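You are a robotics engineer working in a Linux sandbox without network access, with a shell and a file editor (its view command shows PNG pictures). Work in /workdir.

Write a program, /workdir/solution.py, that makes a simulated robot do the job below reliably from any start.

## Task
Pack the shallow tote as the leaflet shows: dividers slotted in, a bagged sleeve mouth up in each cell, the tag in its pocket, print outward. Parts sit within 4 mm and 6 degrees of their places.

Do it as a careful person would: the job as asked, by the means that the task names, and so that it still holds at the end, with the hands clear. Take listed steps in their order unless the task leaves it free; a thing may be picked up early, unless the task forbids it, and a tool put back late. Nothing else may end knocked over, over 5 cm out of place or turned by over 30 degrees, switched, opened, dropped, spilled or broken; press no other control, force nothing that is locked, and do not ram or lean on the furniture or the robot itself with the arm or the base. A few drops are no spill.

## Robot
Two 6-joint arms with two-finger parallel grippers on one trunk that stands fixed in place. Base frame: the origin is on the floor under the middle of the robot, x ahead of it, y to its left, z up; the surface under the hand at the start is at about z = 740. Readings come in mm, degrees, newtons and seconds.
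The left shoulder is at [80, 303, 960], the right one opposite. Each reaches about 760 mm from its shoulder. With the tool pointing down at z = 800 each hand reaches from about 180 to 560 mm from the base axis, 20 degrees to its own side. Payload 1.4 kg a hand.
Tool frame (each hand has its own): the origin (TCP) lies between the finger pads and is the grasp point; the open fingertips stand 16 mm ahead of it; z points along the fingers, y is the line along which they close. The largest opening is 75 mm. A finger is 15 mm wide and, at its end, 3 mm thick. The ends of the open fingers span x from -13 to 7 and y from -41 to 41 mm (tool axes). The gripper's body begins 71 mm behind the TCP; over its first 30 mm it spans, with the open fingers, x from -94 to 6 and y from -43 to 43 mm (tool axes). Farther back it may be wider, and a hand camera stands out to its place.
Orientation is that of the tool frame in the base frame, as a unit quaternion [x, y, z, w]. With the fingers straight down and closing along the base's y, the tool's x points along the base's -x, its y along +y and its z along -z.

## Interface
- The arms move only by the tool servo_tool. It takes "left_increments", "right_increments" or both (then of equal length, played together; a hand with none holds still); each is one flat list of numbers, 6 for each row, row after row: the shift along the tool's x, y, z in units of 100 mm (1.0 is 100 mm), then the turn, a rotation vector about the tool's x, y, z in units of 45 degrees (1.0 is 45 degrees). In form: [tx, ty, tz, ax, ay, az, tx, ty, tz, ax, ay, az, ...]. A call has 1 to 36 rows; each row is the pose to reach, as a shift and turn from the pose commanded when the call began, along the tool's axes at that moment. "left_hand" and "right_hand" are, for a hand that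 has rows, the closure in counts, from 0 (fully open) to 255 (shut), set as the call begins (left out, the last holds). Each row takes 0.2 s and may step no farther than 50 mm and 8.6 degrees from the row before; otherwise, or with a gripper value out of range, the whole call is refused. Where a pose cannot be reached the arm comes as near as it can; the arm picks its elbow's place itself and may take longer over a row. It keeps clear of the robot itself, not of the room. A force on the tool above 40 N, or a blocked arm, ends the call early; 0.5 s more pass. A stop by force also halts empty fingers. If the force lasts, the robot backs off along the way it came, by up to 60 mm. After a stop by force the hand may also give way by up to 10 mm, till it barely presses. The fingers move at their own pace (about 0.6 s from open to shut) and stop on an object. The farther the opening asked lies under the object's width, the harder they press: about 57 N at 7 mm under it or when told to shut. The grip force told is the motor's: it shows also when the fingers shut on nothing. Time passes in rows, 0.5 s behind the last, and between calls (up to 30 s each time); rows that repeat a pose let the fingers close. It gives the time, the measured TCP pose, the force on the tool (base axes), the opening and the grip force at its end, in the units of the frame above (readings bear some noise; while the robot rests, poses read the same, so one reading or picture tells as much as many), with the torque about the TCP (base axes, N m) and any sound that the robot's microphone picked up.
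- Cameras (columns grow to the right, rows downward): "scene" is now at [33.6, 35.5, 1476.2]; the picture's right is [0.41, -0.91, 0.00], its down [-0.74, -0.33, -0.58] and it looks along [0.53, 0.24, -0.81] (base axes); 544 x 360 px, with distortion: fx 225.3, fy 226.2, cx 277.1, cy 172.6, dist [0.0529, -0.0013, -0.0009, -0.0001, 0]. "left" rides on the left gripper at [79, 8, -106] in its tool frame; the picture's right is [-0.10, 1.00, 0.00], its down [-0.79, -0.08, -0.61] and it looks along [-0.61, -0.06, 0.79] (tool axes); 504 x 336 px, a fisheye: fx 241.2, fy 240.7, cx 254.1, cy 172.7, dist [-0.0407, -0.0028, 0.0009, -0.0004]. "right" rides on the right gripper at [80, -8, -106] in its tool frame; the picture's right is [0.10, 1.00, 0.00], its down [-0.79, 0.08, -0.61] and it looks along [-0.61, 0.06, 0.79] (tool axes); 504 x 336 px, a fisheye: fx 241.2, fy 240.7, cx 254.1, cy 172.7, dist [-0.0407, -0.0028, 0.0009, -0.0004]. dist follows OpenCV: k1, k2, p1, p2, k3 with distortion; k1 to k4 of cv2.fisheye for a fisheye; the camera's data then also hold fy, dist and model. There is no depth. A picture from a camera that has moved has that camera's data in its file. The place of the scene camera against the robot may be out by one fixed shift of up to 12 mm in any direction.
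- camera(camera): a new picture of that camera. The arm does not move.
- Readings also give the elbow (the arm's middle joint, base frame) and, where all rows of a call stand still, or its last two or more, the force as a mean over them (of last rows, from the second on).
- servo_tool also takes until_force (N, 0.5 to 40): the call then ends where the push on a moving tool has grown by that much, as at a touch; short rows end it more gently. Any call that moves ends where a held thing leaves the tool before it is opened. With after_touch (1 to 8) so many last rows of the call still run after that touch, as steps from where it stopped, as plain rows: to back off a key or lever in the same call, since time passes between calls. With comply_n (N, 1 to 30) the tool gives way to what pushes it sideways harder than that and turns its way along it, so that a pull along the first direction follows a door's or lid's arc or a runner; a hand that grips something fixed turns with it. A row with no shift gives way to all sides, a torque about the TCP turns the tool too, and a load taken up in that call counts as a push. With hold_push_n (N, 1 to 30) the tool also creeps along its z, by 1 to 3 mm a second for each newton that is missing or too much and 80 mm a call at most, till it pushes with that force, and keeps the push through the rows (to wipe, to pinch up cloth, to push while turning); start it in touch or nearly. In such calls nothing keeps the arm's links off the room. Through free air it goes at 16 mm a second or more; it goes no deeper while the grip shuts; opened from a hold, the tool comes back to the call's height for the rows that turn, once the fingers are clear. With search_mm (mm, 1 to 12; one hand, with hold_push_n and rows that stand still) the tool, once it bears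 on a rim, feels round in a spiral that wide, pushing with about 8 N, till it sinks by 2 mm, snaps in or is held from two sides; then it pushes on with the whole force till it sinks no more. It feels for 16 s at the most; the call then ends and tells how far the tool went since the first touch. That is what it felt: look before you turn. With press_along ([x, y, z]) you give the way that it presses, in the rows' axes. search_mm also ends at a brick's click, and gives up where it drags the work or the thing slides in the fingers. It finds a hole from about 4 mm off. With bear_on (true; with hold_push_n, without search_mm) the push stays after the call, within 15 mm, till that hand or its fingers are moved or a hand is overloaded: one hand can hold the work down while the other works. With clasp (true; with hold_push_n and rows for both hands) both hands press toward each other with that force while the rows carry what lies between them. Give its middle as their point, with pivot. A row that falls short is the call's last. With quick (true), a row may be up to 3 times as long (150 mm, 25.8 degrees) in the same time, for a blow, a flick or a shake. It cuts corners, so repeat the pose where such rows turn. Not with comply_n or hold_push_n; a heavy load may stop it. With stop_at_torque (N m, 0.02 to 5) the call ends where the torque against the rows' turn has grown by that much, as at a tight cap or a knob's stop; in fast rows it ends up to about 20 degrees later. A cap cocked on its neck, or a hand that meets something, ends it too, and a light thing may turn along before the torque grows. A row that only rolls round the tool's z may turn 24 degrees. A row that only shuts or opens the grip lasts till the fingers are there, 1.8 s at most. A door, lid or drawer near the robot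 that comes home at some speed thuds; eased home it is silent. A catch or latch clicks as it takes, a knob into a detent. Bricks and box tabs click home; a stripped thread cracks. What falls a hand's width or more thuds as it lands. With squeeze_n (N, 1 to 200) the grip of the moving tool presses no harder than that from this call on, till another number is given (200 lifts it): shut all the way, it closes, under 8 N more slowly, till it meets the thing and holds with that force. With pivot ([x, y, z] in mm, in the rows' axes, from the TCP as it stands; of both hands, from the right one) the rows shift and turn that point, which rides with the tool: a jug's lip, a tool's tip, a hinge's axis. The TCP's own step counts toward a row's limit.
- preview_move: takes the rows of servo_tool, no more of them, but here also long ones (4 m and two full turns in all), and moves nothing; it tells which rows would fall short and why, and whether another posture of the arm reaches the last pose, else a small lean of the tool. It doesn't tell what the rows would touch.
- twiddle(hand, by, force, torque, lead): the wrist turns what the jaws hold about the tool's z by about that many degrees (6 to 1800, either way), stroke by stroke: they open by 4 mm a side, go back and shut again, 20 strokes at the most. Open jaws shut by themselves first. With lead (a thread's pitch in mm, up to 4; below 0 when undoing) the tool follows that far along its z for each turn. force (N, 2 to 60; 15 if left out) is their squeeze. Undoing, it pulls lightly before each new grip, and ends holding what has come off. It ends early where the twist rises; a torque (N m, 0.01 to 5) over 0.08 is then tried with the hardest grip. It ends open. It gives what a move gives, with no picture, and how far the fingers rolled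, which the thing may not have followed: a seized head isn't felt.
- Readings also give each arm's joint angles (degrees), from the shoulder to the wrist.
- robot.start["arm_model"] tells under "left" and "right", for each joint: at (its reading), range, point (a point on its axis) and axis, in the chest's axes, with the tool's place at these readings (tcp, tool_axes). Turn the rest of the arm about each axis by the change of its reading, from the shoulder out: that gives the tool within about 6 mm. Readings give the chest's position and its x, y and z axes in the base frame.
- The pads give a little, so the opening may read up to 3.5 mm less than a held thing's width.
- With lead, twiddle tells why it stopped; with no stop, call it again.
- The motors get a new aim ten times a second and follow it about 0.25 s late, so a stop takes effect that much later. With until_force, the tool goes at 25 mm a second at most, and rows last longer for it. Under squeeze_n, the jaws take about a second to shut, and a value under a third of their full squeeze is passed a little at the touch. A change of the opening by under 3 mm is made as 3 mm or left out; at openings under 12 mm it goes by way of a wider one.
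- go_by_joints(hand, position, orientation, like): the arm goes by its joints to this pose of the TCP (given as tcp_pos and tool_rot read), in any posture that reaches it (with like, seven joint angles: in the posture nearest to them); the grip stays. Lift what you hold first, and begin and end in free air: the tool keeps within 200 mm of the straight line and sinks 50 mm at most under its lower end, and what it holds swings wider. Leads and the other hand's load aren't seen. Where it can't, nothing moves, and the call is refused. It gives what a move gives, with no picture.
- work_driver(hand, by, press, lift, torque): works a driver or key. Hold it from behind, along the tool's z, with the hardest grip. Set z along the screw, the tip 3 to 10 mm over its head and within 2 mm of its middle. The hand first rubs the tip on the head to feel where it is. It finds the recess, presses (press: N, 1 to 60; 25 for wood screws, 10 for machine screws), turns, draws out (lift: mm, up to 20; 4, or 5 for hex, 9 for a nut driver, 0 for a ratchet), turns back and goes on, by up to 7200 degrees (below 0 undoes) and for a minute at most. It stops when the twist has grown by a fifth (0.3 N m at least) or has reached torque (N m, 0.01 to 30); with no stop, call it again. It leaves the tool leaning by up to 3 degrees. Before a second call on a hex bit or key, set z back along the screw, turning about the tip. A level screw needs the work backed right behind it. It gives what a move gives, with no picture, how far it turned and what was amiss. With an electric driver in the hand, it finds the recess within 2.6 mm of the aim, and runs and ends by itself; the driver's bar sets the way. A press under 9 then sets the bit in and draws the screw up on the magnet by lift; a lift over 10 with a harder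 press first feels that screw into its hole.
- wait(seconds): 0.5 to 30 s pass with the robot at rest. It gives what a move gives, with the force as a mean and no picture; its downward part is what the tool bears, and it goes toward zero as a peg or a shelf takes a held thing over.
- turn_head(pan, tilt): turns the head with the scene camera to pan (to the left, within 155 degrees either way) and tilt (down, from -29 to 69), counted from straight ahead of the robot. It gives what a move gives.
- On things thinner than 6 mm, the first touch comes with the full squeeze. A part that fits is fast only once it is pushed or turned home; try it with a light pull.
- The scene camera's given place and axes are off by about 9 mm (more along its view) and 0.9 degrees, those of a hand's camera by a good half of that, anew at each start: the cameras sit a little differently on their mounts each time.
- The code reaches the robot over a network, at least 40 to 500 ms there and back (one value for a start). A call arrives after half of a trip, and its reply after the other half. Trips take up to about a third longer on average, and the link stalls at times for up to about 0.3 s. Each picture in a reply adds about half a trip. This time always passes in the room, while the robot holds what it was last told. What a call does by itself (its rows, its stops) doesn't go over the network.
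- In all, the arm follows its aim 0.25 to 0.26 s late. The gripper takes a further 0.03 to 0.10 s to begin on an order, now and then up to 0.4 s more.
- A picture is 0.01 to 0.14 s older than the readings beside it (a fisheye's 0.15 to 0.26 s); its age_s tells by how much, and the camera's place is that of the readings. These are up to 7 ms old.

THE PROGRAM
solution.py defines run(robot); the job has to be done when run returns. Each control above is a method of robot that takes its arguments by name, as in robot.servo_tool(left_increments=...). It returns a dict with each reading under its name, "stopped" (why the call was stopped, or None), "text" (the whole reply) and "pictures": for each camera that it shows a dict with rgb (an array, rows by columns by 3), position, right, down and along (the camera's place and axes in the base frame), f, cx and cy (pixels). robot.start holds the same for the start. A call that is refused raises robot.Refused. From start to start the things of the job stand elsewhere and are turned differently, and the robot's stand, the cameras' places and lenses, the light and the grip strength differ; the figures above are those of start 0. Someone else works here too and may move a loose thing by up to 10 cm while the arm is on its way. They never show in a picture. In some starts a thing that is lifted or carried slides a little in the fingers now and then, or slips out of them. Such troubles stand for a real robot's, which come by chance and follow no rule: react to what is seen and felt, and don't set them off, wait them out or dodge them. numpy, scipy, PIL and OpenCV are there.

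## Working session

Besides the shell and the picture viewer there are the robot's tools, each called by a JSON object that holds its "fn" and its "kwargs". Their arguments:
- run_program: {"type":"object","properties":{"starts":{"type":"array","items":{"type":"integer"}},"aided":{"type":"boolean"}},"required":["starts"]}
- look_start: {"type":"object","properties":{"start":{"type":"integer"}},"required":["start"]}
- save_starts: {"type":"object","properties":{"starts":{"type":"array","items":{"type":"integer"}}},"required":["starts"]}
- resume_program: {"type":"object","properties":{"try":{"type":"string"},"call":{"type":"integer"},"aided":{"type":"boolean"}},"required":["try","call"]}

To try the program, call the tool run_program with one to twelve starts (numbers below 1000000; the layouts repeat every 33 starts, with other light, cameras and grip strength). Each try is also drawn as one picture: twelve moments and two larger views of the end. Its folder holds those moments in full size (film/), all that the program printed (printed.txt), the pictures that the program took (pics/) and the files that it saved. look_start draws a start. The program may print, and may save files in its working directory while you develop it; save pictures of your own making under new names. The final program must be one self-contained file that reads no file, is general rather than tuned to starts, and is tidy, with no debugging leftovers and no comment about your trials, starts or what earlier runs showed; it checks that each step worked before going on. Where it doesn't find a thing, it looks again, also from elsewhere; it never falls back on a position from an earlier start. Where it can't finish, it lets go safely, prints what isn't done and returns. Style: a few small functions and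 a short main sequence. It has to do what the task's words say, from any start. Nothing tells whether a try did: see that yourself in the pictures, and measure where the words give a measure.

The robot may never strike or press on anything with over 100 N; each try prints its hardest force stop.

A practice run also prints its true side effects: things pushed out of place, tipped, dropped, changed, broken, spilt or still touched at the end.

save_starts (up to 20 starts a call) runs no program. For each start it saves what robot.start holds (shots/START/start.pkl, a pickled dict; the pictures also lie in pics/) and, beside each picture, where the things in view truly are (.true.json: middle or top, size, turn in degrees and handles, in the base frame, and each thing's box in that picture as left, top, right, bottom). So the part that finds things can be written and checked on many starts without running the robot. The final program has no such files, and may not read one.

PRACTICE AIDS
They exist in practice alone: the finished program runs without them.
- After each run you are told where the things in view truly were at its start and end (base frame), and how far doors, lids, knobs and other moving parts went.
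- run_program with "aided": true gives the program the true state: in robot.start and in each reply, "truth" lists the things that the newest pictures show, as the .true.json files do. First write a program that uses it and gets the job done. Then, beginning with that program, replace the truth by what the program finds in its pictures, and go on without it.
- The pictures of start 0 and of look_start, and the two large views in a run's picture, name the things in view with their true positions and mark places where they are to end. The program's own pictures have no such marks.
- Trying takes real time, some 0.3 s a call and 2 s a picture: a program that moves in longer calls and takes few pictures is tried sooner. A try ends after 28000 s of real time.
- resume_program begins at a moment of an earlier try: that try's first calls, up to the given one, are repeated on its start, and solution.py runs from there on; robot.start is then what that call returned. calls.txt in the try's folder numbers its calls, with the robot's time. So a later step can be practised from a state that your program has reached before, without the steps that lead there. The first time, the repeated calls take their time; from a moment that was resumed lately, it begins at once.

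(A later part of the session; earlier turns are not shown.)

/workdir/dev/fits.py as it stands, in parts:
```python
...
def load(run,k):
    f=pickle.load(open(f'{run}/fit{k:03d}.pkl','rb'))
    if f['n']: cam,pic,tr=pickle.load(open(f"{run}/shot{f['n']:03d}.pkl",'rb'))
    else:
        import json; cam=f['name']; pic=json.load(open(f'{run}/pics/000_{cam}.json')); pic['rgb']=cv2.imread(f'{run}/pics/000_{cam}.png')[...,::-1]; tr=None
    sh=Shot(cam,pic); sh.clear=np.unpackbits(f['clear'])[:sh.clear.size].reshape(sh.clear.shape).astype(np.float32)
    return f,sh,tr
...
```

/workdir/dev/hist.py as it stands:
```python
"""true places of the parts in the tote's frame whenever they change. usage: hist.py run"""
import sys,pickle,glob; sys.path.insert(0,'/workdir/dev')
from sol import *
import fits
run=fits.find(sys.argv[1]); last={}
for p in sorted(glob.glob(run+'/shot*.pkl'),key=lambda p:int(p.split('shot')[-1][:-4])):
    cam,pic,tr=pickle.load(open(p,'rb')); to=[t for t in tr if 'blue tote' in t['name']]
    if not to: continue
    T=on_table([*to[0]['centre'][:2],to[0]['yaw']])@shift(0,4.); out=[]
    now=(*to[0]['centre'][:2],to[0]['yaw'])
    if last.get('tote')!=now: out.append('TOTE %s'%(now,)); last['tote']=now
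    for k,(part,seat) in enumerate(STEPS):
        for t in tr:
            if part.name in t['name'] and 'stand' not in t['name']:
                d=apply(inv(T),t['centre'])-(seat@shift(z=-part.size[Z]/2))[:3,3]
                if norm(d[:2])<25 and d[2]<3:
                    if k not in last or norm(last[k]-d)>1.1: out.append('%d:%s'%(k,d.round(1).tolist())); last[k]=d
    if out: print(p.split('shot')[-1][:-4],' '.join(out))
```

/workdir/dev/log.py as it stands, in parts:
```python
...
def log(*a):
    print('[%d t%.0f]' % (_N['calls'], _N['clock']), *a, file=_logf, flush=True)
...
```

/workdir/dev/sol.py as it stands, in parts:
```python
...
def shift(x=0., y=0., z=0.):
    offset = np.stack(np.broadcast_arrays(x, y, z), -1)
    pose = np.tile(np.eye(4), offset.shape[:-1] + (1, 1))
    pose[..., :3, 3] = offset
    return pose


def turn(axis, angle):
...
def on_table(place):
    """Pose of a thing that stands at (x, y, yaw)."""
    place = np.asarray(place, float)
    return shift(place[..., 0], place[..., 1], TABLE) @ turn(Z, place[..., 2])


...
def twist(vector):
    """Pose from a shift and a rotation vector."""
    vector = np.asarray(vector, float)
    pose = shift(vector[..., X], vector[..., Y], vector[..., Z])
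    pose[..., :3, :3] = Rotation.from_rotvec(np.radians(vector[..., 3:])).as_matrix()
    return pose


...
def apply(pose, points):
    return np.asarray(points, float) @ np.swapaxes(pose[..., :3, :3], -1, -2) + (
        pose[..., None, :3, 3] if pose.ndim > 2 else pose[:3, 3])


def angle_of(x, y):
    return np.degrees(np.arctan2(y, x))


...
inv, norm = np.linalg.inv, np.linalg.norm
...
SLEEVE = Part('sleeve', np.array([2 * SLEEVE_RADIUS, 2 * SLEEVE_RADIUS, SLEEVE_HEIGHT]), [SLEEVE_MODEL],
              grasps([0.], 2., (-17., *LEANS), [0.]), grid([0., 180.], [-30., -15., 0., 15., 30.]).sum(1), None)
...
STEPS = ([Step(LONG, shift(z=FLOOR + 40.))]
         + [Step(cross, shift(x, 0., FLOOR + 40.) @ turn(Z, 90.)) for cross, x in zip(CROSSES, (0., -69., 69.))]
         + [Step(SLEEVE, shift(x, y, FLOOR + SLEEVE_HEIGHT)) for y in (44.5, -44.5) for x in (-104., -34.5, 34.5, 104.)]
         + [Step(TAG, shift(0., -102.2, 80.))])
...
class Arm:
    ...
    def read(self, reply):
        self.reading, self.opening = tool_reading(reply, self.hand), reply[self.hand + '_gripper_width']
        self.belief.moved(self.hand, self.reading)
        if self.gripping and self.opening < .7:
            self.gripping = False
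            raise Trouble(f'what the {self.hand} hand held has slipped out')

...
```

{"fn": "run_program", "kwargs": {"starts": [34,36,37,40,41,44,45,48,49,50], "aided": true}}

```text
start 34: the program ran to its end; ended at 198 s after 126 calls; force stops 0; side effects: none; picture: runs/021_start34/film.png
truly, at the start (base frame, mm): shallow blue tote middle [337.0, 40.0, 770.0], turned -95.0 degrees; long divider middle [428.0, -224.0, 768.0], turned -10.0 degrees; cross divider middle [470.0, -280.0, 768.0], turned -10.0 degrees; cross divider middle [462.0, -327.0, 768.0], turned -10.0 degrees; cross divider middle [454.0, -375.0, 768.0], turned -10.0 degrees; green tote tag middle [297.0, -311.0, 783.0], turned -100.0 degrees; small bagged sleeve middle [583.0, 453.0, 755.0], turned 68.0 degrees; small bagged sleeve middle [407.0, 279.0, 755.0], turned -173.0 degrees; small bagged sleeve middle [477.0, 534.0, 755.0], turned -40.0 degrees; small bagged sleeve middle [574.0, 165.0, 755.0], turned 110.0 degrees; small bagged sleeve middle [307.0, 291.0, 755.0], turned 154.0 degrees; small bagged sleeve middle [276.0, 398.0, 755.0], turned 116.0 degrees; small bagged sleeve middle [572.0, 78.0, 755.0], turned 140.0 degrees; small bagged sleeve middle [575.0, 282.0, 755.0], turned -160.0 degrees; divider stand middle [414.0, -295.0, 753.0], turned -100.0 degrees; yellow grease tin middle [315.0, -795.0, 755.0], turned -100.0 degrees
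truly, at the end (base frame, mm): shallow blue tote middle [336.0, 40.0, 770.0], turned -95.0 degrees; long divider middle [340.0, 39.0, 764.0], turned 85.0 degrees; cross divider middle [341.0, 39.0, 764.0], turned -5.0 degrees; cross divider middle [347.0, 108.0, 764.0], turned -5.0 degrees; cross divider middle [335.0, -29.0, 764.0], turned -5.0 degrees; green tote tag middle [297.0, -311.0, 783.0], turned -100.0 degrees; small bagged sleeve middle [583.0, 453.0, 755.0], turned 68.0 degrees; small bagged sleeve middle [407.0, 279.0, 755.0], turned -173.0 degrees; small bagged sleeve middle [477.0, 534.0, 755.0], turned -40.0 degrees; small bagged sleeve middle [574.0, 165.0, 755.0], turned 110.0 degrees; small bagged sleeve middle [307.0, 291.0, 755.0], turned 154.0 degrees; small bagged sleeve middle [276.0, 398.0, 755.0], turned 116.0 degrees; small bagged sleeve middle [572.0, 78.0, 755.0], turned 140.0 degrees; small bagged sleeve middle [575.0, 282.0, 755.0], turned -160.0 degrees; divider stand middle [414.0, -295.0, 753.0], turned -100.0 degrees; tote leaflet middle [742.0, -28.0, 873.0], turned -89.0 degrees
t185 step 4 take_sleeve the left arm stopped: row 5 (row 5: the arm would meet the other arm; short by 20.0 mm and 6.0 degrees)
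t186 step 4 survey the right arm stopped: row 1 (row 1: the arm would meet the other arm; short by 20.0 mm and 0.0 degrees)
t187 step 4 survey the right arm stopped: row 1 (row 1: the arm would meet the other arm; short by 44.0 mm and 0.0 degrees)
t187 step 4 survey the right arm stopped: row 1 (row 1: the arm would meet the other arm; short by 44.0 mm and 0.0 degrees)
t188 step 4 survey the right arm stopped: row 1 (row 1: the arm would meet the other arm; short by 43.0 mm and 0.0 degrees)
t189 step 4 survey the right arm stopped: row 1 (row 1: the arm would meet the other arm; short by 44.0 mm and 0.0 degrees)
t190 step 4 survey the right arm stopped: row 1 (row 1: the arm would meet the other arm; short by 43.0 mm and 0.0 degrees)
t191 step 4 survey the right arm stopped: row 1 (row 1: the arm would meet the other arm; short by 41.0 mm and 0.0 degrees)
Stopped: the right arm stopped: row 1 (row 1: the arm would meet the other arm; short by 41.0 mm and 0.0 degrees).
Not in place: sleeve, sleeve, sleeve, sleeve, sleeve, sleeve, sleeve, sleeve, tag
errors 0.7 1.2 1.1 1.0 140.3 184.9 205.5 244.9 143.9 213.3 282.2 317.1 364.3
calls 126 shots 54 clock 197.8 real 209

start 36: the program ran to its end; ended at 647 s after 403 calls; force stops 0; side effects: none; picture: runs/021_start36/film.png
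truly, at the start (base frame, mm): shallow blue tote middle [448.0, 141.0, 770.0], turned -91.0 degrees; long divider middle [456.0, -104.0, 768.0], turned 5.0 degrees; cross divider middle [510.0, -148.0, 768.0], turned 5.0 degrees; cross divider middle [514.0, -196.0, 768.0], turned 5.0 degrees; cross divider middle [518.0, -243.0, 768.0], turned 5.0 degrees; green tote tag middle [350.0, -220.0, 783.0], turned -85.0 degrees; small bagged sleeve middle [300.0, 192.0, 755.0], turned -87.0 degrees; small bagged sleeve middle [321.0, 597.0, 755.0], turned 175.0 degrees; small bagged sleeve middle [367.0, 403.0, 755.0], turned 161.0 degrees; small bagged sleeve middle [453.0, 343.0, 755.0], turned 54.0 degrees; small bagged sleeve middle [483.0, 672.0, 755.0], turned -98.0 degrees; small bagged sleeve middle [259.0, 400.0, 755.0], turned -26.0 degrees; small bagged sleeve middle [608.0, 71.0, 755.0], turned 141.0 degrees; small bagged sleeve middle [524.0, 424.0, 755.0], turned -177.0 degrees; yellow grease tin middle [365.0, -695.0, 755.0], turned -100.0 degrees; divider stand middle [460.0, -176.0, 753.0], turned -85.0 degrees
truly, at the end (base frame, mm): shallow blue tote middle [408.0, 118.0, 770.0], turned -71.0 degrees; long divider middle [411.0, 120.0, 764.0], turned -71.0 degrees; cross divider middle [412.0, 120.0, 764.0], turned 19.0 degrees; cross divider middle [390.0, 185.0, 764.0], turned 19.0 degrees; cross divider middle [434.0, 54.0, 764.0], turned 19.0 degrees; green tote tag middle [316.0, 86.0, 785.0], turned -71.0 degrees; small bagged sleeve middle [465.0, 101.0, 759.0], turned -158.0 degrees; small bagged sleeve middle [486.0, 36.0, 759.0], turned 60.0 degrees; small bagged sleeve middle [360.0, 137.0, 759.0], turned 105.0 degrees; small bagged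 sleeve middle [337.0, 204.0, 759.0], turned -46.0 degrees; small bagged sleeve middle [422.0, 230.0, 759.0], turned 162.0 degrees; small bagged sleeve middle [380.0, 73.0, 759.0], turned 174.0 degrees; small bagged sleeve middle [404.0, 5.0, 759.0], turned 71.0 degrees; small bagged sleeve middle [443.0, 165.0, 759.0], turned 83.0 degrees; yellow grease tin middle [365.0, -695.0, 755.0], turned -100.0 degrees; blue bearing box middle [320.0, -790.0, 751.0], turned -84.0 degrees
t430 step 9 check_seated the sleeve is not in the middle of its seat
errors 1.0 0.7 0.8 0.3 2.9 1.5 0.2 1.8 1.4 1.6 1.2 1.5 0.9
calls 403 shots 164 clock 646.9 real 666

start 37: the program ran to its end; ended at 838 s after 495 calls; force stops 0; side effects: none; picture: runs/021_start37/film.png
truly, at the start (base frame, mm): shallow blue tote middle [408.0, 139.0, 770.0], turned -93.0 degrees; long divider middle [378.0, -92.0, 768.0], turned 14.0 degrees; cross divider middle [437.0, -127.0, 768.0], turned 14.0 degrees; cross divider middle [449.0, -173.0, 768.0], turned 14.0 degrees; cross divider middle [460.0, -220.0, 768.0], turned 14.0 degrees; green tote tag middle [291.0, -223.0, 783.0], turned -76.0 degrees; small bagged sleeve middle [250.0, 561.0, 755.0], turned -89.0 degrees; small bagged sleeve middle [455.0, 579.0, 755.0], turned 121.0 degrees; small bagged sleeve middle [373.0, 476.0, 755.0], turned 156.0 degrees; small bagged sleeve middle [251.0, 120.0, 755.0], turned -98.0 degrees; small bagged sleeve middle [552.0, 489.0, 755.0], turned -134.0 degrees; small bagged sleeve middle [297.0, 377.0, 755.0], turned -58.0 degrees; small bagged sleeve middle [464.0, 370.0, 755.0], turned 141.0 degrees; small bagged sleeve middle [551.0, 348.0, 755.0], turned -102.0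 degrees; divider stand middle [392.0, -162.0, 753.0], turned -76.0 degrees; yellow grease tin middle [315.0, -695.0, 755.0], turned -100.0 degrees
truly, at the end (base frame, mm): shallow blue tote middle [399.0, 136.0, 770.0], turned -65.0 degrees; long divider middle [403.0, 138.0, 764.0], turned -65.0 degrees; cross divider middle [403.0, 138.0, 764.0], turned 25.0 degrees; cross divider middle [374.0, 200.0, 764.0], turned 25.0 degrees; cross divider middle [433.0, 75.0, 764.0], turned 25.0 degrees; green tote tag middle [311.0, 94.0, 785.0], turned -65.0 degrees; small bagged sleeve middle [319.0, 214.0, 759.0], turned 161.0 degrees; small bagged sleeve middle [427.0, 189.0, 759.0], turned 42.0 degrees; small bagged sleeve middle [487.0, 63.0, 759.0], turned 62.0 degrees; small bagged sleeve middle [348.0, 151.0, 759.0], turned -132.0 degrees; small bagged sleeve middle [407.0, 26.0, 759.0], turned 131.0 degrees; small bagged sleeve middle [378.0, 89.0, 759.0], turned -138.0 degrees; small bagged sleeve middle [458.0, 126.0, 759.0], turned 46.0 degrees; small bagged sleeve middle [400.0, 249.0, 759.0], turned -148.0 degrees; yellow grease tin middle [315.0, -695.0, 755.0], turned -100.0 degrees; blue bearing box middle [270.0, -790.0, 751.0], turned -84.0 degrees
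t255 step 4 take_sleeve a sleeve is not where it was
t537 step 11 set_in_cell what the left hand held has slipped out
errors 0.5 0.5 0.6 1.2 2.0 1.8 0.9 0.8 1.1 0.9 1.8 1.6 1.1
calls 495 shots 196 clock 837.6 real 788

start 40: the program ran to its end; ended at 672 s after 413 calls; force stops 0; side effects: none; picture: runs/021_start40/film.png
truly, at the start (base frame, mm): shallow blue tote middle [477.0, -46.0, 770.0], turned -92.0 degrees; long divider middle [458.0, -291.0, 768.0], turned -17.0 degrees; cross divider middle [492.0, -352.0, 768.0], turned -17.0 degrees; cross divider middle [479.0, -398.0, 768.0], turned -17.0 degrees; cross divider middle [465.0, -444.0, 768.0], turned -17.0 degrees; green tote tag middle [317.0, -361.0, 783.0], turned -107.0 degrees; small bagged sleeve middle [455.0, 356.0, 755.0], turned -24.0 degrees; small bagged sleeve middle [287.0, 82.0, 755.0], turned -158.0 degrees; small bagged sleeve middle [424.0, 173.0, 755.0], turned -21.0 degrees; small bagged sleeve middle [323.0, 176.0, 755.0], turned 44.0 degrees; small bagged sleeve middle [702.0, 244.0, 755.0], turned -121.0 degrees; small bagged sleeve middle [594.0, 188.0, 755.0], turned 54.0 degrees; small bagged sleeve middle [516.0, 230.0, 755.0], turned -87.0 degrees; small bagged sleeve middle [327.0, 319.0, 755.0], turned 39.0 degrees; divider stand middle [435.0, -360.0, 753.0], turned -107.0 degrees
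truly, at the end (base frame, mm): shallow blue tote middle [454.0, -17.0, 770.0], turned -143.0 degrees; long divider middle [456.0, -19.0, 764.0], turned 37.0 degrees; cross divider middle [456.0, -19.0, 764.0], turned -53.0 degrees; cross divider middle [511.0, 22.0, 764.0], turned -53.0 degrees; cross divider middle [400.0, -60.0, 764.0], turned -53.0 degrees; green tote tag middle [317.0, -361.0, 783.0], turned -106.0 degrees; small bagged sleeve middle [455.0, -76.0, 759.0], turned -31.0 degrees; small bagged sleeve middle [513.0, 78.0, 759.0], turned 121.0 degrees; small bagged sleeve middle [400.0, -118.0, 759.0], turned -120.0 degrees; small bagged sleeve middle [458.0, 39.0, 759.0], turned -52.0 degrees; small bagged sleeve middle [347.0, -42.0, 759.0], turned -68.0 degrees; small bagged sleeve middle [565.0, 6.0, 759.0], turned -57.0 degrees; small bagged sleeve middle [510.0, -33.0, 759.0], turned 161.0 degrees; small bagged sleeve middle [400.0, -4.0, 759.0], turned -88.0 degrees
t226 step 4 check_seated the sleeve is not in the middle of its seat
t276 step 4 check_seated the sleeve is not in the middle of its seat
t320 step 4 check_seated the sleeve is not in the middle of its seat
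t650 step 11 check_seated the sleeve is not in the middle of its seat
Stopped: no sleeve can be moved to a better place.
Not in place: sleeve, tag
errors 1.3 1.3 0.8 2.2 1.5 2.1 0.8 0.3 0.3 3.0 2.5 5.3 429.6
calls 413 shots 164 clock 671.0 real 670

start 41: the program ran to its end; ended at 618 s after 377 calls; force stops 0; side effects: none; picture: runs/021_start41/film.png
truly, at the start (base frame, mm): shallow blue tote middle [401.0, 100.0, 770.0], turned -90.0 degrees; long divider middle [431.0, -128.0, 768.0], turned -13.0 degrees; cross divider middle [469.0, -186.0, 768.0], turned -13.0 degrees; cross divider middle [458.0, -233.0, 768.0], turned -13.0 degrees; cross divider middle [446.0, -280.0, 768.0], turned -13.0 degrees; green tote tag middle [294.0, -205.0, 783.0], turned -103.0 degrees; small bagged sleeve middle [268.0, 329.0, 755.0], turned -54.0 degrees; small bagged sleeve middle [248.0, 60.0, 755.0], turned 98.0 degrees; small bagged sleeve middle [408.0, 345.0, 755.0], turned -122.0 degrees; small bagged sleeve middle [546.0, 427.0, 755.0], turned 152.0 degrees; small bagged sleeve middle [335.0, 455.0, 755.0], turned -157.0 degrees; small bagged sleeve middle [535.0, 504.0, 755.0], turned -76.0 degrees; small bagged sleeve middle [544.0, 312.0, 755.0], turned -126.0 degrees; small bagged sleeve middle [252.0, 605.0, 755.0], turned -15.0 degrees; divider stand middle [412.0, -198.0, 753.0], turned -103.0 degrees; yellow grease tin middle [315.0, -745.0, 755.0], turned -100.0 degrees
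truly, at the end (base frame, mm): shallow blue tote middle [412.0, 108.0, 770.0], turned -69.0 degrees; long divider middle [415.0, 109.0, 764.0], turned 111.0 degrees; cross divider middle [415.0, 110.0, 764.0], turned 21.0 degrees; cross divider middle [390.0, 173.0, 764.0], turned 21.0 degrees; cross divider middle [440.0, 45.0, 764.0], turned 21.0 degrees; green tote tag middle [321.0, 73.0, 785.0], turned -69.0 degrees; small bagged sleeve middle [412.0, -2.0, 759.0], turned -179.0 degrees; small bagged sleeve middle [386.0, 61.0, 759.0], turned 104.0 degrees; small bagged sleeve middle [337.0, 191.0, 759.0], turned 169.0 degrees; small bagged sleeve middle [445.0, 156.0, 759.0], turned 98.0 degrees; small bagged sleeve middle [361.0, 127.0, 759.0], turned 105.0 degrees; small bagged sleeve middle [420.0, 221.0, 759.0], turned -160.0 degrees; small bagged sleeve middle [470.0, 93.0, 759.0], turned -180.0 degrees; small bagged sleeve middle [493.0, 30.0, 759.0], turned -129.0 degrees; yellow grease tin middle [315.0, -745.0, 755.0], turned -100.0 degrees; blue bearing box middle [270.0, -840.0, 751.0], turned -84.0 degrees
t274 step 5 check_seated the sleeve is not in the middle of its seat
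errors 0.9 0.9 1.3 0.5 1.5 1.6 0.4 2.3 0.4 1.5 0.6 1.7 0.7
calls 377 shots 151 clock 618.1 real 611

start 44: the program ran to its end; ended at 681 s after 435 calls; force stops 0; side effects: none; picture: runs/021_start44/film.png
truly, at the start (base frame, mm): shallow blue tote middle [451.0, 150.0, 770.0], turned -90.0 degrees; long divider middle [450.0, -134.0, 768.0], turned 18.0 degrees; cross divider middle [513.0, -164.0, 768.0], turned 18.0 degrees; cross divider middle [528.0, -210.0, 768.0], turned 18.0 degrees; cross divider middle [543.0, -255.0, 768.0], turned 18.0 degrees; green tote tag middle [375.0, -272.0, 783.0], turned -72.0 degrees; small bagged sleeve middle [646.0, 301.0, 755.0], turned -137.0 degrees; small bagged sleeve middle [476.0, 402.0, 755.0], turned -163.0 degrees; small bagged sleeve middle [632.0, 519.0, 755.0], turned -45.0 degrees; small bagged sleeve middle [281.0, 186.0, 755.0], turned -91.0 degrees; small bagged sleeve middle [369.0, 356.0, 755.0], turned -107.0 degrees; small bagged sleeve middle [323.0, 583.0, 755.0], turned -82.0 degrees; small bagged sleeve middle [608.0, 149.0, 755.0], turned 10.0 degrees; small bagged sleeve middle [495.0, 497.0, 755.0], turned 149.0 degrees; divider stand middle [471.0, -203.0, 753.0], turned -72.0 degrees; yellow grease tin middle [365.0, -695.0, 755.0], turned -100.0 degrees
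truly, at the end (base frame, mm): shallow blue tote middle [424.0, 88.0, 770.0], turned -76.0 degrees; long divider middle [428.0, 89.0, 764.0], turned 104.0 degrees; cross divider middle [428.0, 89.0, 764.0], turned 14.0 degrees; cross divider middle [410.0, 156.0, 764.0], turned 14.0 degrees; cross divider middle [445.0, 22.0, 764.0], turned 14.0 degrees; green tote tag middle [329.0, 65.0, 785.0], turned -76.0 degrees; small bagged sleeve middle [392.0, 46.0, 759.0], turned 133.0 degrees; small bagged sleeve middle [461.0, 134.0, 759.0], turned 106.0 degrees; small bagged sleeve middle [376.0, 112.0, 759.0], turned -165.0 degrees; small bagged sleeve middle [358.0, 180.0, 759.0], turned -61.0 degrees; small bagged sleeve middle [496.0, 0.0, 759.0], turned 177.0 degrees; small bagged sleeve middle [479.0, 67.0, 759.0], turned 143.0 degrees; small bagged sleeve middle [411.0, -22.0, 759.0], turned -20.0 degrees; small bagged sleeve middle [445.0, 198.0, 759.0], turned 59.0 degrees; yellow grease tin middle [365.0, -695.0, 755.0], turned -100.0 degrees; blue bearing box middle [320.0, -790.0, 751.0], turned -84.0 degrees
t412 step 9 check_seated the sleeve is not in the middle of its seat
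errors 0.1 0.1 1.2 0.4 2.8 1.9 0.8 1.2 1.8 0.5 1.6 1.3 0.8
calls 435 shots 170 clock 680.5 real 662

start 45: the program ran to its end; ended at 713 s after 462 calls; force stops 0; side effects: none; picture: runs/021_start45/film.png
truly, at the start (base frame, mm): shallow blue tote middle [469.0, 78.0, 770.0], turned -168.0 degrees; long divider middle [450.0, -128.0, 768.0], turned -11.0 degrees; cross divider middle [490.0, -185.0, 768.0], turned -11.0 degrees; cross divider middle [481.0, -232.0, 768.0], turned -11.0 degrees; cross divider middle [472.0, -279.0, 768.0], turned -11.0 degrees; green tote tag middle [317.0, -212.0, 783.0], turned -101.0 degrees; small bagged sleeve middle [358.0, 306.0, 755.0], turned 71.0 degrees; small bagged sleeve middle [553.0, 467.0, 755.0], turned -84.0 degrees; small bagged sleeve middle [397.0, 661.0, 755.0], turned -12.0 degrees; small bagged sleeve middle [292.0, 537.0, 755.0], turned -34.0 degrees; small bagged sleeve middle [424.0, 475.0, 755.0], turned 13.0 degrees; small bagged sleeve middle [549.0, 316.0, 755.0], turned 39.0 degrees; small bagged sleeve middle [274.0, 319.0, 755.0], turned 141.0 degrees; small bagged sleeve middle [442.0, 365.0, 755.0], turned 67.0 degrees; divider stand middle [434.0, -199.0, 753.0], turned -101.0 degrees; yellow grease tin middle [365.0, -695.0, 755.0], turned -100.0 degrees
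truly, at the end (base frame, mm): shallow blue tote middle [444.0, 99.0, 770.0], turned -72.0 degrees; long divider middle [447.0, 100.0, 764.0], turned 108.0 degrees; cross divider middle [447.0, 101.0, 764.0], turned -162.0 degrees; cross divider middle [425.0, 166.0, 764.0], turned 18.0 degrees; cross divider middle [469.0, 35.0, 764.0], turned 18.0 degrees; green tote tag middle [350.0, 69.0, 785.0], turned -72.0 degrees; small bagged sleeve middle [416.0, 54.0, 759.0], turned -2.0 degrees; small bagged sleeve middle [502.0, 82.0, 759.0], turned -160.0 degrees; small bagged sleeve middle [457.0, 212.0, 759.0], turned 111.0 degrees; small bagged sleeve middle [395.0, 121.0, 759.0], turned -137.0 degrees; small bagged sleeve middle [523.0, 16.0, 759.0], turned -89.0 degrees; small bagged sleeve middle [479.0, 148.0, 759.0], turned -18.0 degrees; small bagged sleeve middle [440.0, -12.0, 759.0], turned -6.0 degrees; small bagged sleeve middle [374.0, 187.0, 759.0], turned -20.0 degrees; yellow grease tin middle [365.0, -695.0, 755.0], turned -100.0 degrees; blue bearing box middle [320.0, -790.0, 751.0], turned -84.0 degrees
t218 step 4 take_sleeve a sleeve is not where it was
t348 step 7 check_seated the sleeve is not in the middle of its seat
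errors 0.8 1.1 1.5 0.4 1.3 1.3 1.5 1.2 1.7 1.7 0.4 2.4 0.7
calls 462 shots 188 clock 713.2 real 759

start 48: the program ran to its end; ended at 662 s after 398 calls; force stops 0; side effects: none; picture: runs/021_start48/film.png
truly, at the start (base frame, mm): shallow blue tote middle [339.0, -46.0, 770.0], turned -79.0 degrees; long divider middle [482.0, -262.0, 768.0], turned 0.0 degrees; cross divider middle [531.0, -311.0, 768.0], turned 0.0 degrees; cross divider middle [531.0, -359.0, 768.0], turned 0.0 degrees; cross divider middle [530.0, -407.0, 768.0], turned 0.0 degrees; green tote tag middle [366.0, -369.0, 783.0], turned -90.0 degrees; small bagged sleeve middle [492.0, 474.0, 755.0], turned 170.0 degrees; small bagged sleeve middle [243.0, 388.0, 755.0], turned -150.0 degrees; small bagged sleeve middle [293.0, 535.0, 755.0], turned 62.0 degrees; small bagged sleeve middle [570.0, 278.0, 755.0], turned 71.0 degrees; small bagged sleeve middle [418.0, 335.0, 755.0], turned 12.0 degrees; small bagged sleeve middle [537.0, 171.0, 755.0], turned -57.0 degrees; small bagged sleeve middle [233.0, 202.0, 755.0], turned 135.0 degrees; small bagged sleeve middle [419.0, 201.0, 755.0], turned -100.0 degrees; divider stand middle [479.0, -334.0, 753.0], turned -90.0 degrees; tote leaflet middle [716.0, -5.0, 873.0], turned -91.0 degrees
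truly, at the end (base frame, mm): shallow blue tote middle [339.0, -46.0, 770.0], turned -79.0 degrees; long divider middle [343.0, -46.0, 764.0], turned 101.0 degrees; cross divider middle [343.0, -45.0, 764.0], turned 11.0 degrees; cross divider middle [331.0, 22.0, 764.0], turned 11.0 degrees; cross divider middle [356.0, -114.0, 764.0], turned 11.0 degrees; green tote tag middle [243.0, -65.0, 785.0], turned -79.0 degrees; small bagged sleeve middle [393.0, -73.0, 759.0], turned 91.0 degrees; small bagged sleeve middle [305.0, -89.0, 759.0], turned 71.0 degrees; small bagged sleeve middle [292.0, -20.0, 759.0], turned -107.0 degrees; small bagged sleeve middle [368.0, 64.0, 759.0], turned 8.0 degrees; small bagged sleeve middle [280.0, 49.0, 759.0], turned -52.0 degrees; small bagged sleeve middle [380.0, -4.0, 759.0], turned -105.0 degrees; small bagged sleeve middle [318.0, -155.0, 759.0], turned 148.0 degrees; small bagged sleeve middle [405.0, -140.0, 759.0], turned -145.0 degrees; yellow grease tin middle [315.0, -845.0, 755.0], turned -100.0 degrees
t256 step 7 take_sleeve a sleeve is not where it was
t394 step 10 check_seated the sleeve is not in the middle of its seat
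errors 0.8 0.2 1.3 1.0 1.8 1.1 2.4 1.9 0.9 0.7 1.6 1.4 0.5
calls 398 shots 159 clock 662.0 real 652

start 49: the program ran to its end; ended at 898 s after 484 calls; force stops 0; side effects: none; picture: runs/021_start49/film.png
truly, at the start (base frame, mm): shallow blue tote middle [539.0, -44.0, 770.0], turned -6.0 degrees; long divider middle [456.0, -271.0, 768.0], turned 12.0 degrees; cross divider middle [515.0, -307.0, 768.0], turned 12.0 degrees; cross divider middle [525.0, -354.0, 768.0], turned 12.0 degrees; cross divider middle [535.0, -401.0, 768.0], turned 12.0 degrees; green tote tag middle [365.0, -399.0, 783.0], turned -78.0 degrees; small bagged sleeve middle [459.0, 260.0, 755.0], turned 89.0 degrees; small bagged sleeve middle [402.0, 175.0, 755.0], turned -23.0 degrees; small bagged sleeve middle [340.0, 271.0, 755.0], turned 47.0 degrees; small bagged sleeve middle [380.0, 361.0, 755.0], turned 69.0 degrees; small bagged sleeve middle [665.0, 198.0, 755.0], turned 76.0 degrees; small bagged sleeve middle [381.0, 459.0, 755.0], turned 98.0 degrees; small bagged sleeve middle [493.0, 348.0, 755.0], turned -114.0 degrees; small bagged sleeve middle [629.0, 411.0, 755.0], turned -93.0 degrees; divider stand middle [468.0, -342.0, 753.0], turned -78.0 degrees
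truly, at the end (base frame, mm): shallow blue tote middle [450.0, 87.0, 770.0], turned -58.0 degrees; long divider middle [453.0, 89.0, 764.0], turned -58.0 degrees; cross divider middle [453.0, 90.0, 764.0], turned 32.0 degrees; cross divider middle [416.0, 148.0, 764.0], turned 32.0 degrees; cross divider middle [490.0, 31.0, 764.0], turned 32.0 degrees; green tote tag middle [367.0, 35.0, 785.0], turned -58.0 degrees; small bagged sleeve middle [436.0, 200.0, 759.0], turned -60.0 degrees; small bagged sleeve middle [473.0, 141.0, 759.0], turned 10.0 degrees; small bagged sleeve middle [397.0, 95.0, 759.0], turned -11.0 degrees; small bagged sleeve middle [360.0, 154.0, 759.0], turned -3.0 degrees; small bagged sleeve middle [436.0, 35.0, 759.0], turned 3.0 degrees; small bagged sleeve middle [548.0, 25.0, 759.0], turned 25.0 degrees; small bagged sleeve middle [509.0, 84.0, 759.0], turned 173.0 degrees; small bagged sleeve middle [473.0, -24.0, 759.0], turned 180.0 degrees; yellow grease tin middle [415.0, -845.0, 755.0], turned -100.0 degrees
t655 step 11 check_seated the sleeve is not in the middle of its seat
t692 step 11 check_seated the sleeve is not in the middle of its seat
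errors 0.4 1.0 0.9 0.4 0.9 1.0 0.7 1.8 0.6 0.4 2.4 2.6 0.3
calls 484 shots 185 clock 897.7 real 812

start 50: the program ran to its end; ended at 599 s after 345 calls; force stops 0; side effects: none; picture: runs/021_start50/film.png
truly, at the start (base frame, mm): shallow blue tote middle [432.0, 53.0, 770.0], turned -90.0 degrees; long divider middle [433.0, -197.0, 768.0], turned 14.0 degrees; cross divider middle [493.0, -231.0, 768.0], turned 14.0 degrees; cross divider middle [505.0, -277.0, 768.0], turned 14.0 degrees; cross divider middle [517.0, -324.0, 768.0], turned 14.0 degrees; green tote tag middle [348.0, -329.0, 783.0], turned -76.0 degrees; small bagged sleeve middle [485.0, 397.0, 755.0], turned 179.0 degrees; small bagged sleeve middle [394.0, 295.0, 755.0], turned 122.0 degrees; small bagged sleeve middle [294.0, 524.0, 755.0], turned 5.0 degrees; small bagged sleeve middle [257.0, 371.0, 755.0], turned -65.0 degrees; small bagged sleeve middle [282.0, 134.0, 755.0], turned -106.0 degrees; small bagged sleeve middle [597.0, 266.0, 755.0], turned 86.0 degrees; small bagged sleeve middle [615.0, 78.0, 755.0], turned -33.0 degrees; small bagged sleeve middle [386.0, 568.0, 755.0], turned 86.0 degrees; divider stand middle [448.0, -267.0, 753.0], turned -76.0 degrees; yellow grease tin middle [365.0, -795.0, 755.0], turned -100.0 degrees
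truly, at the end (base frame, mm): shallow blue tote middle [434.0, 52.0, 770.0], turned -90.0 degrees; long divider middle [439.0, 52.0, 764.0], turned 90.0 degrees; cross divider middle [439.0, 52.0, 764.0], turned 0.0 degrees; cross divider middle [438.0, 121.0, 764.0], turned 0.0 degrees; cross divider middle [439.0, -17.0, 764.0], turned 0.0 degrees; green tote tag middle [337.0, 52.0, 785.0], turned -90.0 degrees; small bagged sleeve middle [484.0, 86.0, 759.0], turned 57.0 degrees; small bagged sleeve middle [484.0, -50.0, 759.0], turned 46.0 degrees; small bagged sleeve middle [394.0, 157.0, 759.0], turned -132.0 degrees; small bagged sleeve middle [396.0, 18.0, 759.0], turned 143.0 degrees; small bagged sleeve middle [393.0, 87.0, 759.0], turned -63.0 degrees; small bagged sleeve middle [482.0, 155.0, 759.0], turned 10.0 degrees; small bagged sleeve middle [395.0, -51.0, 759.0], turned -123.0 degrees; small bagged sleeve middle [483.0, 18.0, 759.0], turned -35.0 degrees; yellow grease tin middle [365.0, -795.0, 755.0], turned -100.0 degrees; blue bearing box middle [320.0, -890.0, 751.0], turned -84.0 degrees
errors 1.0 1.0 0.0 1.0 1.1 1.6 0.7 2.5 1.1 0.7 2.5 1.8 1.2
calls 345 shots 140 clock 598.7 real 597
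```

```bash
cd /workdir; tail -42 runs/021_start34/log.txt | grep -v " f[0-9]" | head -24 | cut -c1-170; echo; python dev/hist.py 021_start40 | cut -c1-200; cat dev/release.py
```

```text
[114 t182] == take_sleeve step 4
[115 t183] grip left 70.0 70.0
[116 t185] mv l 14 [578 80 832] miss [-163 15.9 117.2] [23.3 -3.9 44.5] room 11 w 70.0 
[116 t185] !! take_sleeve the left arm stopped: row 5 (row 5: the arm would meet the other arm; short by 20.0 mm and 6.0 degrees)
[116 t185] == recover step 4
[116 t185] == survey step 4
[117 t186] mv r 26 [135 -580 990] miss [172 544.9 -155.6] [-6.2 8.6 -68.1] room 48 w 14.0 
[117 t186] !! survey the right arm stopped: row 1 (row 1: the arm would meet the other arm; short by 20.0 mm and 0.0 degrees)
[117 t186] !! recover the right arm stopped: row 1 (row 1: the arm would meet the other arm; short by 20.0 mm and 0.0 degrees)
[117 t186] == recover step 4
[117 t186] == survey step 4
[118 t187] mv r 25 [135 -580 990] miss [172 545 -155.6] [-6.2 8.6 -68.1] room 48 w 14.0 
[118 t187] !! survey the right arm stopped: row 1 (row 1: the arm would meet the other arm; short by 44.0 mm and 0.0 degrees)
[118 t187] !! recover the right arm stopped: row 1 (row 1: the arm would meet the other arm; short by 44.0 mm and 0.0 degrees)
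[118 t187] == recover step 4
[118 t187] == survey step 4
[119 t187] mv r 25 [135 -580 990] miss [172 545 -155.6] [-6.2 8.6 -68.1] room 48 w 14.0 
[119 t187] !! survey the right arm stopped: row 1 (row 1: the arm would meet the other arm; short by 44.0 mm and 0.0 degrees)
[119 t187] !! recover the right arm stopped: row 1 (row 1: the arm would meet the other arm; short by 44.0 mm and 0.0 degrees)
[119 t187] == recover step 4
[119 t187] == survey step 4
[120 t188] mv r 25 [135 -580 990] miss [172 545 -155.5] [-6.2 8.6 -68.1] room 48 w 14.0 
[120 t188] !! survey the right arm stopped: row 1 (row 1: the arm would meet the other arm; short by 43.0 mm and 0.0 degrees)
[120 t188] !! recover the right arm stopped: row 1 (row 1: the arm would meet the other arm; short by 43.0 mm and 0.0 degrees)

004 TOTE (477.0, -46.0, -92.0)
031 0:[-1.1, -0.0, 1.0]
036 0:[-0.1, -0.0, 0.0]
057 1:[0.8, 1.0, 0.0]
087 2:[-0.2, 0.6, 0.0]
112 3:[-0.1, 0.4, 0.0]
132 4:[1.1, 2.9, 0.0]
134 4:[1.3, -1.1, 0.0]
138 4:[4.2, 0.0, 0.0]
142 4:[3.3, -2.0, 0.0]
159 4:[-0.8, -0.1, 0.0]
161 4:[3.3, -2.0, 0.0]
169 4:[3.2, 0.0, 0.0]
185 4:[-0.8, -0.1, 0.0]
187 4:[3.2, 0.0, 0.0]
195 4:[2.3, -2.0, 0.0]
212 4:[1.2, -0.1, 0.0]
228 5:[-0.2, -1.7, 1.0]
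230 5:[0.8, -0.6, 1.0]
232 5:[0.8, 0.4, 0.0]
238 5:[-0.2, -1.7, 0.0]
252 TOTE (456.0, -16.0, -143.0) 1:[0.2, -0.4, 0.0] 3:[-0.2, -0.8, 0.0]
266 6:[1.0, -1.4, 0.0]
282 7:[1.5, -1.5, 1.0]
284 7:[0.9, -2.3, 0.0]
286 7:[0.7, -0.9, 0.0]
291 TOTE (455.0, -17.0, -143.0) 4:[2.3, -0.7, 0.0]
304 8:[2.1, -1.7, 2.0]
306 8:[0.7, -1.9, 0.0]
308 8:[0.9, -3.3, 0.0]
310 8:[0.7, -1.9, 0.0]
314 8:[0.5, -0.5, 0.0]
333 9:[-1.0, -1.6, 2.0]
337 0:[1.0, -1.0, 0.0] 1:[0.4, -1.8, 0.0] 2:[0.0, -0.8, 0.0] 9:[-1.0, -1.6, 0.0]
352 10:[1.4, -1.6, 1.0]
354 10:[1.6, -3.0, 1.0]
356 10:[1.2, -5.2, 1.0]
358 10:[1.6, -3.0, 1.0]
362 3:[0.8, -2.8, 0.0]
387 11:[-2.9, -3.1, 1.0]
391 11:[-2.3, -2.3, 0.0]
393 11:[-3.1, -1.7, 1.0]
397 TOTE (454.0, -17.0, -143.0) 0:[-0.4, -1.2, 0.0] 9:[-2.4, -1.8, 0.0] 10:[0.8, -2.4, 0.0] 11:[-3.5, -3.9, 0.0]
"""sleeve's true offset in its cell just before and after each release, in the tool's heading. usage: release.py run..."""
import sys,pickle,glob,re; sys.path.insert(0,'/workdir/dev')
from sol import *
import fits
np.set_printoptions(precision=1,suppress=True,linewidth=200)
for run in sys.argv[1:]:
    run=fits.find(run); lines=open(run+'/log.txt').read().split('\n'); ns=sorted(int(p.split('shot')[-1][:-4]) for p in glob.glob(run+'/shot*.pkl'))
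    for i,l in enumerate(lines):
        m=re.match(r'\[(\d+) .*== check_seated step (\d+)',l)
        if not m or STEPS[int(m[2])].part is not SLEEVE: continue
        n=int(m[1]); seat=STEPS[int(m[2])].seat; out=[]
        for k in (max(q for q in ns if q<n),min(q for q in ns if q>n)):
            cam,pic,tr=pickle.load(open(f'{run}/shot{k:03d}.pkl','rb')); to=[t for t in tr if 'blue tote' in t['name']]
            if not to: break
            T=on_table([*to[0]['centre'][:2],to[0]['yaw']])@shift(0,4.); c=apply(T@seat,[0,0,-15.])
            ss=[t for t in tr if 'sleeve' in t['name']]
            if not ss: break
            t=min(ss,key=lambda t:norm(t['centre']-c)); r=np.array(pic['right']); H=turn(Z,angle_of(r[0],r[1])+90)
            out.append((apply(inv(H),t['centre']-c),t['tilt'],t['yaw'],np.degrees(np.arccos(-pic['along'][2]))-37.7))
        if len(out)==2 and norm(out[0][0])<15: print(run[-11:],'step',m[2],cam[0],'lean %3.0f'%out[0][3],'before',out[0][0],'tilt',out[0][1],'moved',out[1][0]-out[0][0],'turned',wrap(out[1][2]-out[0][2]))
```

```bash
cd /workdir; awk '/set_in_cell step 11/{f=1} f' runs/021_start40/log.txt | grep -v "tote ok" | head -48 | cut -c1-170
```

```text
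[381 t628] == set_in_cell step 11
[382 t633] mv l 16 [339 -37 844] miss [-3.8 0.4 -4.3] [-0.8 0.1 0.2] room 22 w 47.2 
[383 t633] f347 l part ok 69 0.55/0.55 [-0.6 -0.1 -0.3 0 -0.9 0] m0.7 seat [-4.8 5.6 63 1.1 -0.6 0.1] err [-2 -3 0] tilt 1/1
[384 t636] mv l 8 [340 -36 783] miss [0.7 2.8 -0.5] [0 -0.3 -0.4] room 23 w 47.2 
[385 t636] f350 l part ok 23 0.43/0.40 [0.1 0 -0.1 0 -0.1 0] m0.1 seat [1.4 2.8 6.4 0 -0.4 0.1] err [-3 -2 -1] tilt 1/0
[386 t638] mv l 3 [341 -36 775] miss [0.6 -0.5 0.6] [0.2 0.2 0.2] room 25 w 47.2 
[388 t640] mv l 4 [341 -36 775] miss [0.1 1.7 0.7] [-0.4 0 0.2] room 25 w 47.2 
[390 t642] mv l 4 [341 -35 775] miss [1 -0.7 0.9] [0 0.1 -0.1] room 25 w 47.2 
[392 t644] mv l 4 [341 -35 775] miss [0.7 -0.6 0.6] [0.3 0.1 -0.2] room 25 w 47.2 
[394 t647] mv l 4 [341 -35 775] miss [0.2 0.8 0.7] [0 0 -0.2] room 25 w 47.2 
[395 t648] grip left 58.0 58.1
[396 t650] mv l 7 [343 -35 831] miss [0.6 0 -1.6] [0.4 0.1 -0.3] room 25 w 58.1 c
[396 t650] == check_seated step 11
[397 t650] f361 l part ok 59 0.55/0.38 [2.8 1.8 0.1 0 0 0] m1.1 seat [2.8 1.8 0.1 0 0 0] err [-3 -2 0] tilt 0/0
[397 t650] !! check_seated the sleeve is not in the middle of its seat
[397 t650] !! set_in_cell the sleeve is not in the middle of its seat
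[397 t650] == recover step 11
[397 t650] == survey step 11
[398 t658] mv l 31 [135 580 990] miss [-1 0.1 -2.2] [0.3 -0.5 -0.4] room 25 w 58.1 
[400 t659] f363 s stand ok 226 0.83/0.76 [-0.1 0.1 0.3 0 0 0] m0.3 [436.6 -348.6 345.1]
[400 t659] == recover step 11
[400 t659] == survey step 11
[402 t661] f365 s stand ok 223 0.82/0.75 [-0.2 0 0.2 0 0 0] m0.2 [436.6 -348.5 345.1]
[402 t661] == recover step 11
[402 t661] == survey step 11
[404 t663] f367 s stand ok 225 0.83/0.76 [-0.1 0.1 0.2 0 0 0] m0.2 [436.5 -348.4 345.1]
[404 t663] == recover step 11
[404 t663] == survey step 11
[406 t665] f369 s stand ok 226 0.83/0.76 [-0.1 0.1 0.1 0 0 0] m0.2 [436.5 -348.3 345.1]
[406 t665] == recover step 11
[406 t665] == survey step 11
[408 t667] f371 s stand ok 227 0.84/0.77 [-0.1 0.1 0.1 0 0 0] m0.2 [436.6 -348.2 345.1]
[408 t667] == recover step 11
[408 t667] == survey step 11
[410 t669] f373 s stand ok 224 0.83/0.75 [-0.1 -0.1 0.1 0 0 0] m0.2 [436.5 -348.2 345.1]
[410 t669] == recover step 11
[410 t669] == survey step 11
[412 t671] f375 s stand ok 227 0.84/0.77 [0 0.1 0.1 0 0 0] m0.1 [436.6 -348.1 345.1]
```

```bash
cd /workdir; cat > dev/rel2.py <<'E'
"""believed offset of the held sleeve just before release, and measured offset after; tool frame. usage: rel2.py glob"""
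import sys,pickle,glob,re; sys.path.insert(0,'/workdir/dev')
from sol import *
np.set_printoptions(precision=1,suppress=True,linewidth=200)
rows=[]
for run in sorted(glob.glob('/workdir/runs/'+sys.argv[1])):
    lines=open(run+'/log.txt').read().split('\n'); ns=sorted(int(p.split('shot')[-1][:-4]) for p in glob.glob(run+'/shot*.pkl'))
    for i,l in enumerate(lines):
        m=re.match(r'\[(\d+) .*== check_seated step (\d+)',l)
        if not m or int(m[2])>11 or STEPS[int(m[2])].part is not SLEEVE: continue
        n=int(m[1]); j=max(k for k in range(i) if 'set_in_cell' in lines[k]); nmv=sum(' mv ' in q for q in lines[j:i])
        after=next((q for q in lines[i:i+8] if ' part ok' in q),None)
        if not after: continue
        f=pickle.load(open(run+'/fit%03d.pkl'%int(re.search(r' f(\d+) ',after)[1]),'rb'))
        step=min((s for s in STEPS if s.part is SLEEVE),key=lambda s:norm(((f['tote']@s.seat)-(f['camera']@f['pose']@twist(f['fit'][0])))[:2,3]))
        e=((f['camera']@f['pose']@twist(f['fit'][0]))-f['tote']@step.seat)[:3,3]
        out=[]
        for k in (max(q for q in ns if q<n),min(q for q in ns if q>n)):
            cam,pic,tr=pickle.load(open(f'{run}/shot{k:03d}.pkl','rb')); to=[t for t in tr if 'blue tote' in t['name']]; ss=[t for t in tr if 'sleeve' in t['name']]
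            if not to or not ss: break
            T=on_table([*to[0]['centre'][:2],to[0]['yaw']])@shift(0,4.); c=apply(T@step.seat,[0,0,-15.])
            t=min(ss,key=lambda t:norm(t['centre']-c)); r=np.array(pic['right']); H=turn(Z,angle_of(r[0],r[1])+90)
            out.append((apply(inv(H),t['centre']-c),t['tilt'],np.degrees(np.arccos(-pic['along'][2]))-37.7))
        if len(out)<2: continue
        lastmv=[q for q in lines[j:i] if ' mv ' in q][-2:]
        ms=[apply(inv(H),np.array(re.search(r'miss \[(.*?)\]',q)[1].split(),float)) for q in lastmv]
        rows.append(np.r_[nmv,out[0][2],out[0][1],out[0][0],(out[1][0]-out[0][0]),apply(inv(H),e),ms[0],ms[1]])
        if norm(e[:2])>float(sys.argv[2]): print(run[-7:],'st',m[2],cam[0],'mv',nmv,'lean %3.0f'%out[0][2],'tilt',out[0][1],'before',out[0][0],'moved',out[1][0]-out[0][0],'meas',apply(inv(H),e)[:2],'miss',ms[0],'rise',ms[1])
r=np.array(rows); print(len(r)); print('mean',r.mean(0)); print('std',r.std(0)); print(np.bincount(r[:,0].astype(int)))
np.save('/tmp/rel.npy',r)
E
python dev/rel2.py '021*' 2.0
```

```text
start36 st 9 l mv 8 lean   4 tilt 1 before [-2.4  0.8  0. ] moved [0. 0. 0.] meas [-2.8 -0.5] miss [-0.8 -0.8  1.8] rise [ 0.1 -0.6 -7.9]
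start36 st 9 l mv 8 lean   3 tilt 1 before [-2.  -0.6  1. ] moved [ 0. -0. -1.] meas [-2.3 -1. ] miss [-0.3 -1.1  1.9] rise [-0.7 -0.6 -8.4]
start37 st 11 l mv 6 lean  23 tilt 1 before [-3.4 -0.   0. ] moved [ 0. -0.  0.] meas [-2.3 -0.3] miss [-0.3 -0.1  1.8] rise [-1.7 -0.7 -2.1]
start37 st 11 l mv 5 lean  23 tilt 1 before [-3.4 -0.1  0. ] moved [ 0. -0.  0.] meas [-2.1 -0.4] miss [-1.   0.5  1.4] rise [-2.8 -1.8  0.1]
start40 st 4 l mv 8 lean  26 tilt 1 before [-4.2  0.7  0. ] moved [1.3 1.8 0. ] meas [-2.8  2.2] miss [-0.6  1.   0.7] rise [-3.3 -1.6 -1.1]
start40 st 4 l mv 8 lean  27 tilt 0 before [-3.   1.6  0. ] moved [-0.2 -1.   0. ] meas [-3.   0.6] miss [-1.7 -0.4  0.6] rise [-1.4 -1.3  0.1]
start40 st 4 l mv 8 lean  27 tilt 0 before [-4.2  0.8  0. ] moved [2.3 1.7 0. ] meas [-2.2  2.1] miss [1.1 0.3 0.8] rise [-0.8 -0.2 -1.9]
start40 st 8 l mv 8 lean  -0 tilt 1 before [-0.4  2.   0. ] moved [-0.1 -1.4  0. ] meas [-2.2  1. ] miss [-0.1 -0.8  0.5] rise [ 1.2 -2.7  0.3]
start40 st 10 l mv 8 lean   1 tilt 0 before [-1.1  3.2  1. ] moved [ 0.  0. -1.] meas [-1.   2.3] miss [-0.4  0.3  1.3] rise [ 0.3 -3.1 -4.3]
start40 st 11 l mv 8 lean  23 tilt 1 before [-3.4 -1.1  1. ] moved [-0.8 -2.1 -1. ] meas [-2.6 -2. ] miss [-0.7 -0.4  0.7] rise [-0.4  0.4 -1.6]
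start41 st 5 l mv 9 lean  25 tilt 1 before [ 0.3 -0.3  1. ] moved [-2.3 -2.1 -1. ] meas [-1.3 -2.6] miss [-2.1 -2.1  1.8] rise [ 0.4  0.3 -3.8]
start41 st 8 l mv 4 lean   2 tilt 1 before [ 0.3 -0.3  0. ] moved [0. 0. 0.] meas [-1.8 -1. ] miss [-1.2 -0.8  1.3] rise [ 0.4 -0.2 -0.9]
start44 st 9 l mv 8 lean  26 tilt 1 before [2.1 1.6 0. ] moved [0.7 2.1 0. ] meas [3.5 3.3] miss [0.5 1.3 0.7] rise [-2.1 -2.2 -2. ]
start44 st 10 l mv 4 lean  26 tilt 1 before [1.1 1.2 1. ] moved [ 0. -0. -1.] meas [1.6 1.3] miss [-0.9 -0.4  1.6] rise [-1.1 -2.1  2. ]
start45 st 4 l mv 8 lean  28 tilt 1 before [-2.6 -3.2  0. ] moved [-0.4  1.3  0. ] meas [-1.1 -2. ] miss [-0.9 -1.3  1.1] rise [-1.3 -0.2 -3.8]
start45 st 7 l mv 8 lean  20 tilt 1 before [ 2.3 -2.   1. ] moved [ 0.9 -0.4 -1. ] meas [ 2.4 -2.3] miss [0.4 0.3 3.8] rise [ -4.5  -1.9 -11.4]
start45 st 10 l mv 8 lean   5 tilt 1 before [ 2.3 -0.4  0. ] moved [-2.6 -2.5  0. ] meas [ 0.2 -2.8] miss [-1.4 -1.7  1.2] rise [-0.6 -1.8 -2.3]
start45 st 11 l mv 8 lean  13 tilt 1 before [-0.1 -2.4  0. ] moved [ 0. -0.  0.] meas [-0.4 -2.1] miss [-1.8 -0.7  1.1] rise [-0.6 -1.2 -3.9]
start45 st 11 l mv 8 lean  28 tilt 0 before [-2.6 -0.9  0. ] moved [ 0. -0.  0.] meas [-1.4 -2. ] miss [-0.6 -0.8  1. ] rise [-1.4 -0.1 -3.3]
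start48 st 9 l mv 8 lean   1 tilt 1 before [2.4 0.7 0. ] moved [-1.4  1.7  0. ] meas [1.1 2.3] miss [0.5 0.1 1.8] rise [-0.7 -0.3 -5.4]
start48 st 10 l mv 8 lean   2 tilt 2 before [-0.3  0.9  1. ] moved [ 2.3  1.6 -1. ] meas [2.5 1.5] miss [1.4 0.9 1.3] rise [-0.9 -0.8 -5.6]
start49 st 4 l mv 6 lean  24 tilt 0 before [-2.8  1.3  0. ] moved [0. 0. 0.] meas [-2.5  0.3] miss [-0.1 -0.   0.7] rise [-2.4 -0.8 -0.2]
start49 st 9 l mv 8 lean  16 tilt 1 before [-0.5  0.7  0. ] moved [-2.3 -2.2  0. ] meas [-2.  -0.9] miss [-1.8 -1.3  1.2] rise [-0.6  0.5 -4.9]
start49 st 11 l mv 8 lean  24 tilt 1 before [-3.  -2.6  0. ] moved [1.2 0.7 0. ] meas [-2.  -1.1] miss [-0.2 -0.6  1.7] rise [ 0.1 -0.2 -2.6]
start49 st 11 l mv 6 lean  25 tilt 0 before [-2.8  2.7  0. ] moved [0. 0. 0.] meas [-3.1  1.6] miss [-0.8  0.8  0.7] rise [-3.3 -1.3  0.2]
start49 st 11 l mv 5 lean  24 tilt 1 before [-2.1  2.   0. ] moved [-0.7 -0.7  0. ] meas [-2.9  1. ] miss [-0.5  0.6  1.4] rise [-2.9 -1.3  2. ]
start50 st 10 l mv 9 lean  -3 tilt 1 before [ 0.7 -1.4  0. ] moved [ 0.2 -1.   0. ] meas [ 0.5 -2. ] miss [-0.6 -0.3  1.7] rise [-1.5 -1.4 -3. ]
96
mean [ 6.4 16.   0.8 -0.7 -0.   0.2  0.1  0.1 -0.2 -0.4 -0.2 -0.  -0.2 -0.   1.4 -1.2 -1.3 -2. ]
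std [ 1.6 11.   0.6  1.8  1.3  0.4  1.   0.9  0.4  1.4  1.1  0.1  0.9  0.7  0.6  1.2  1.1  3.2]
[ 0  0  0  0 18 16 12 11 35  4]
```

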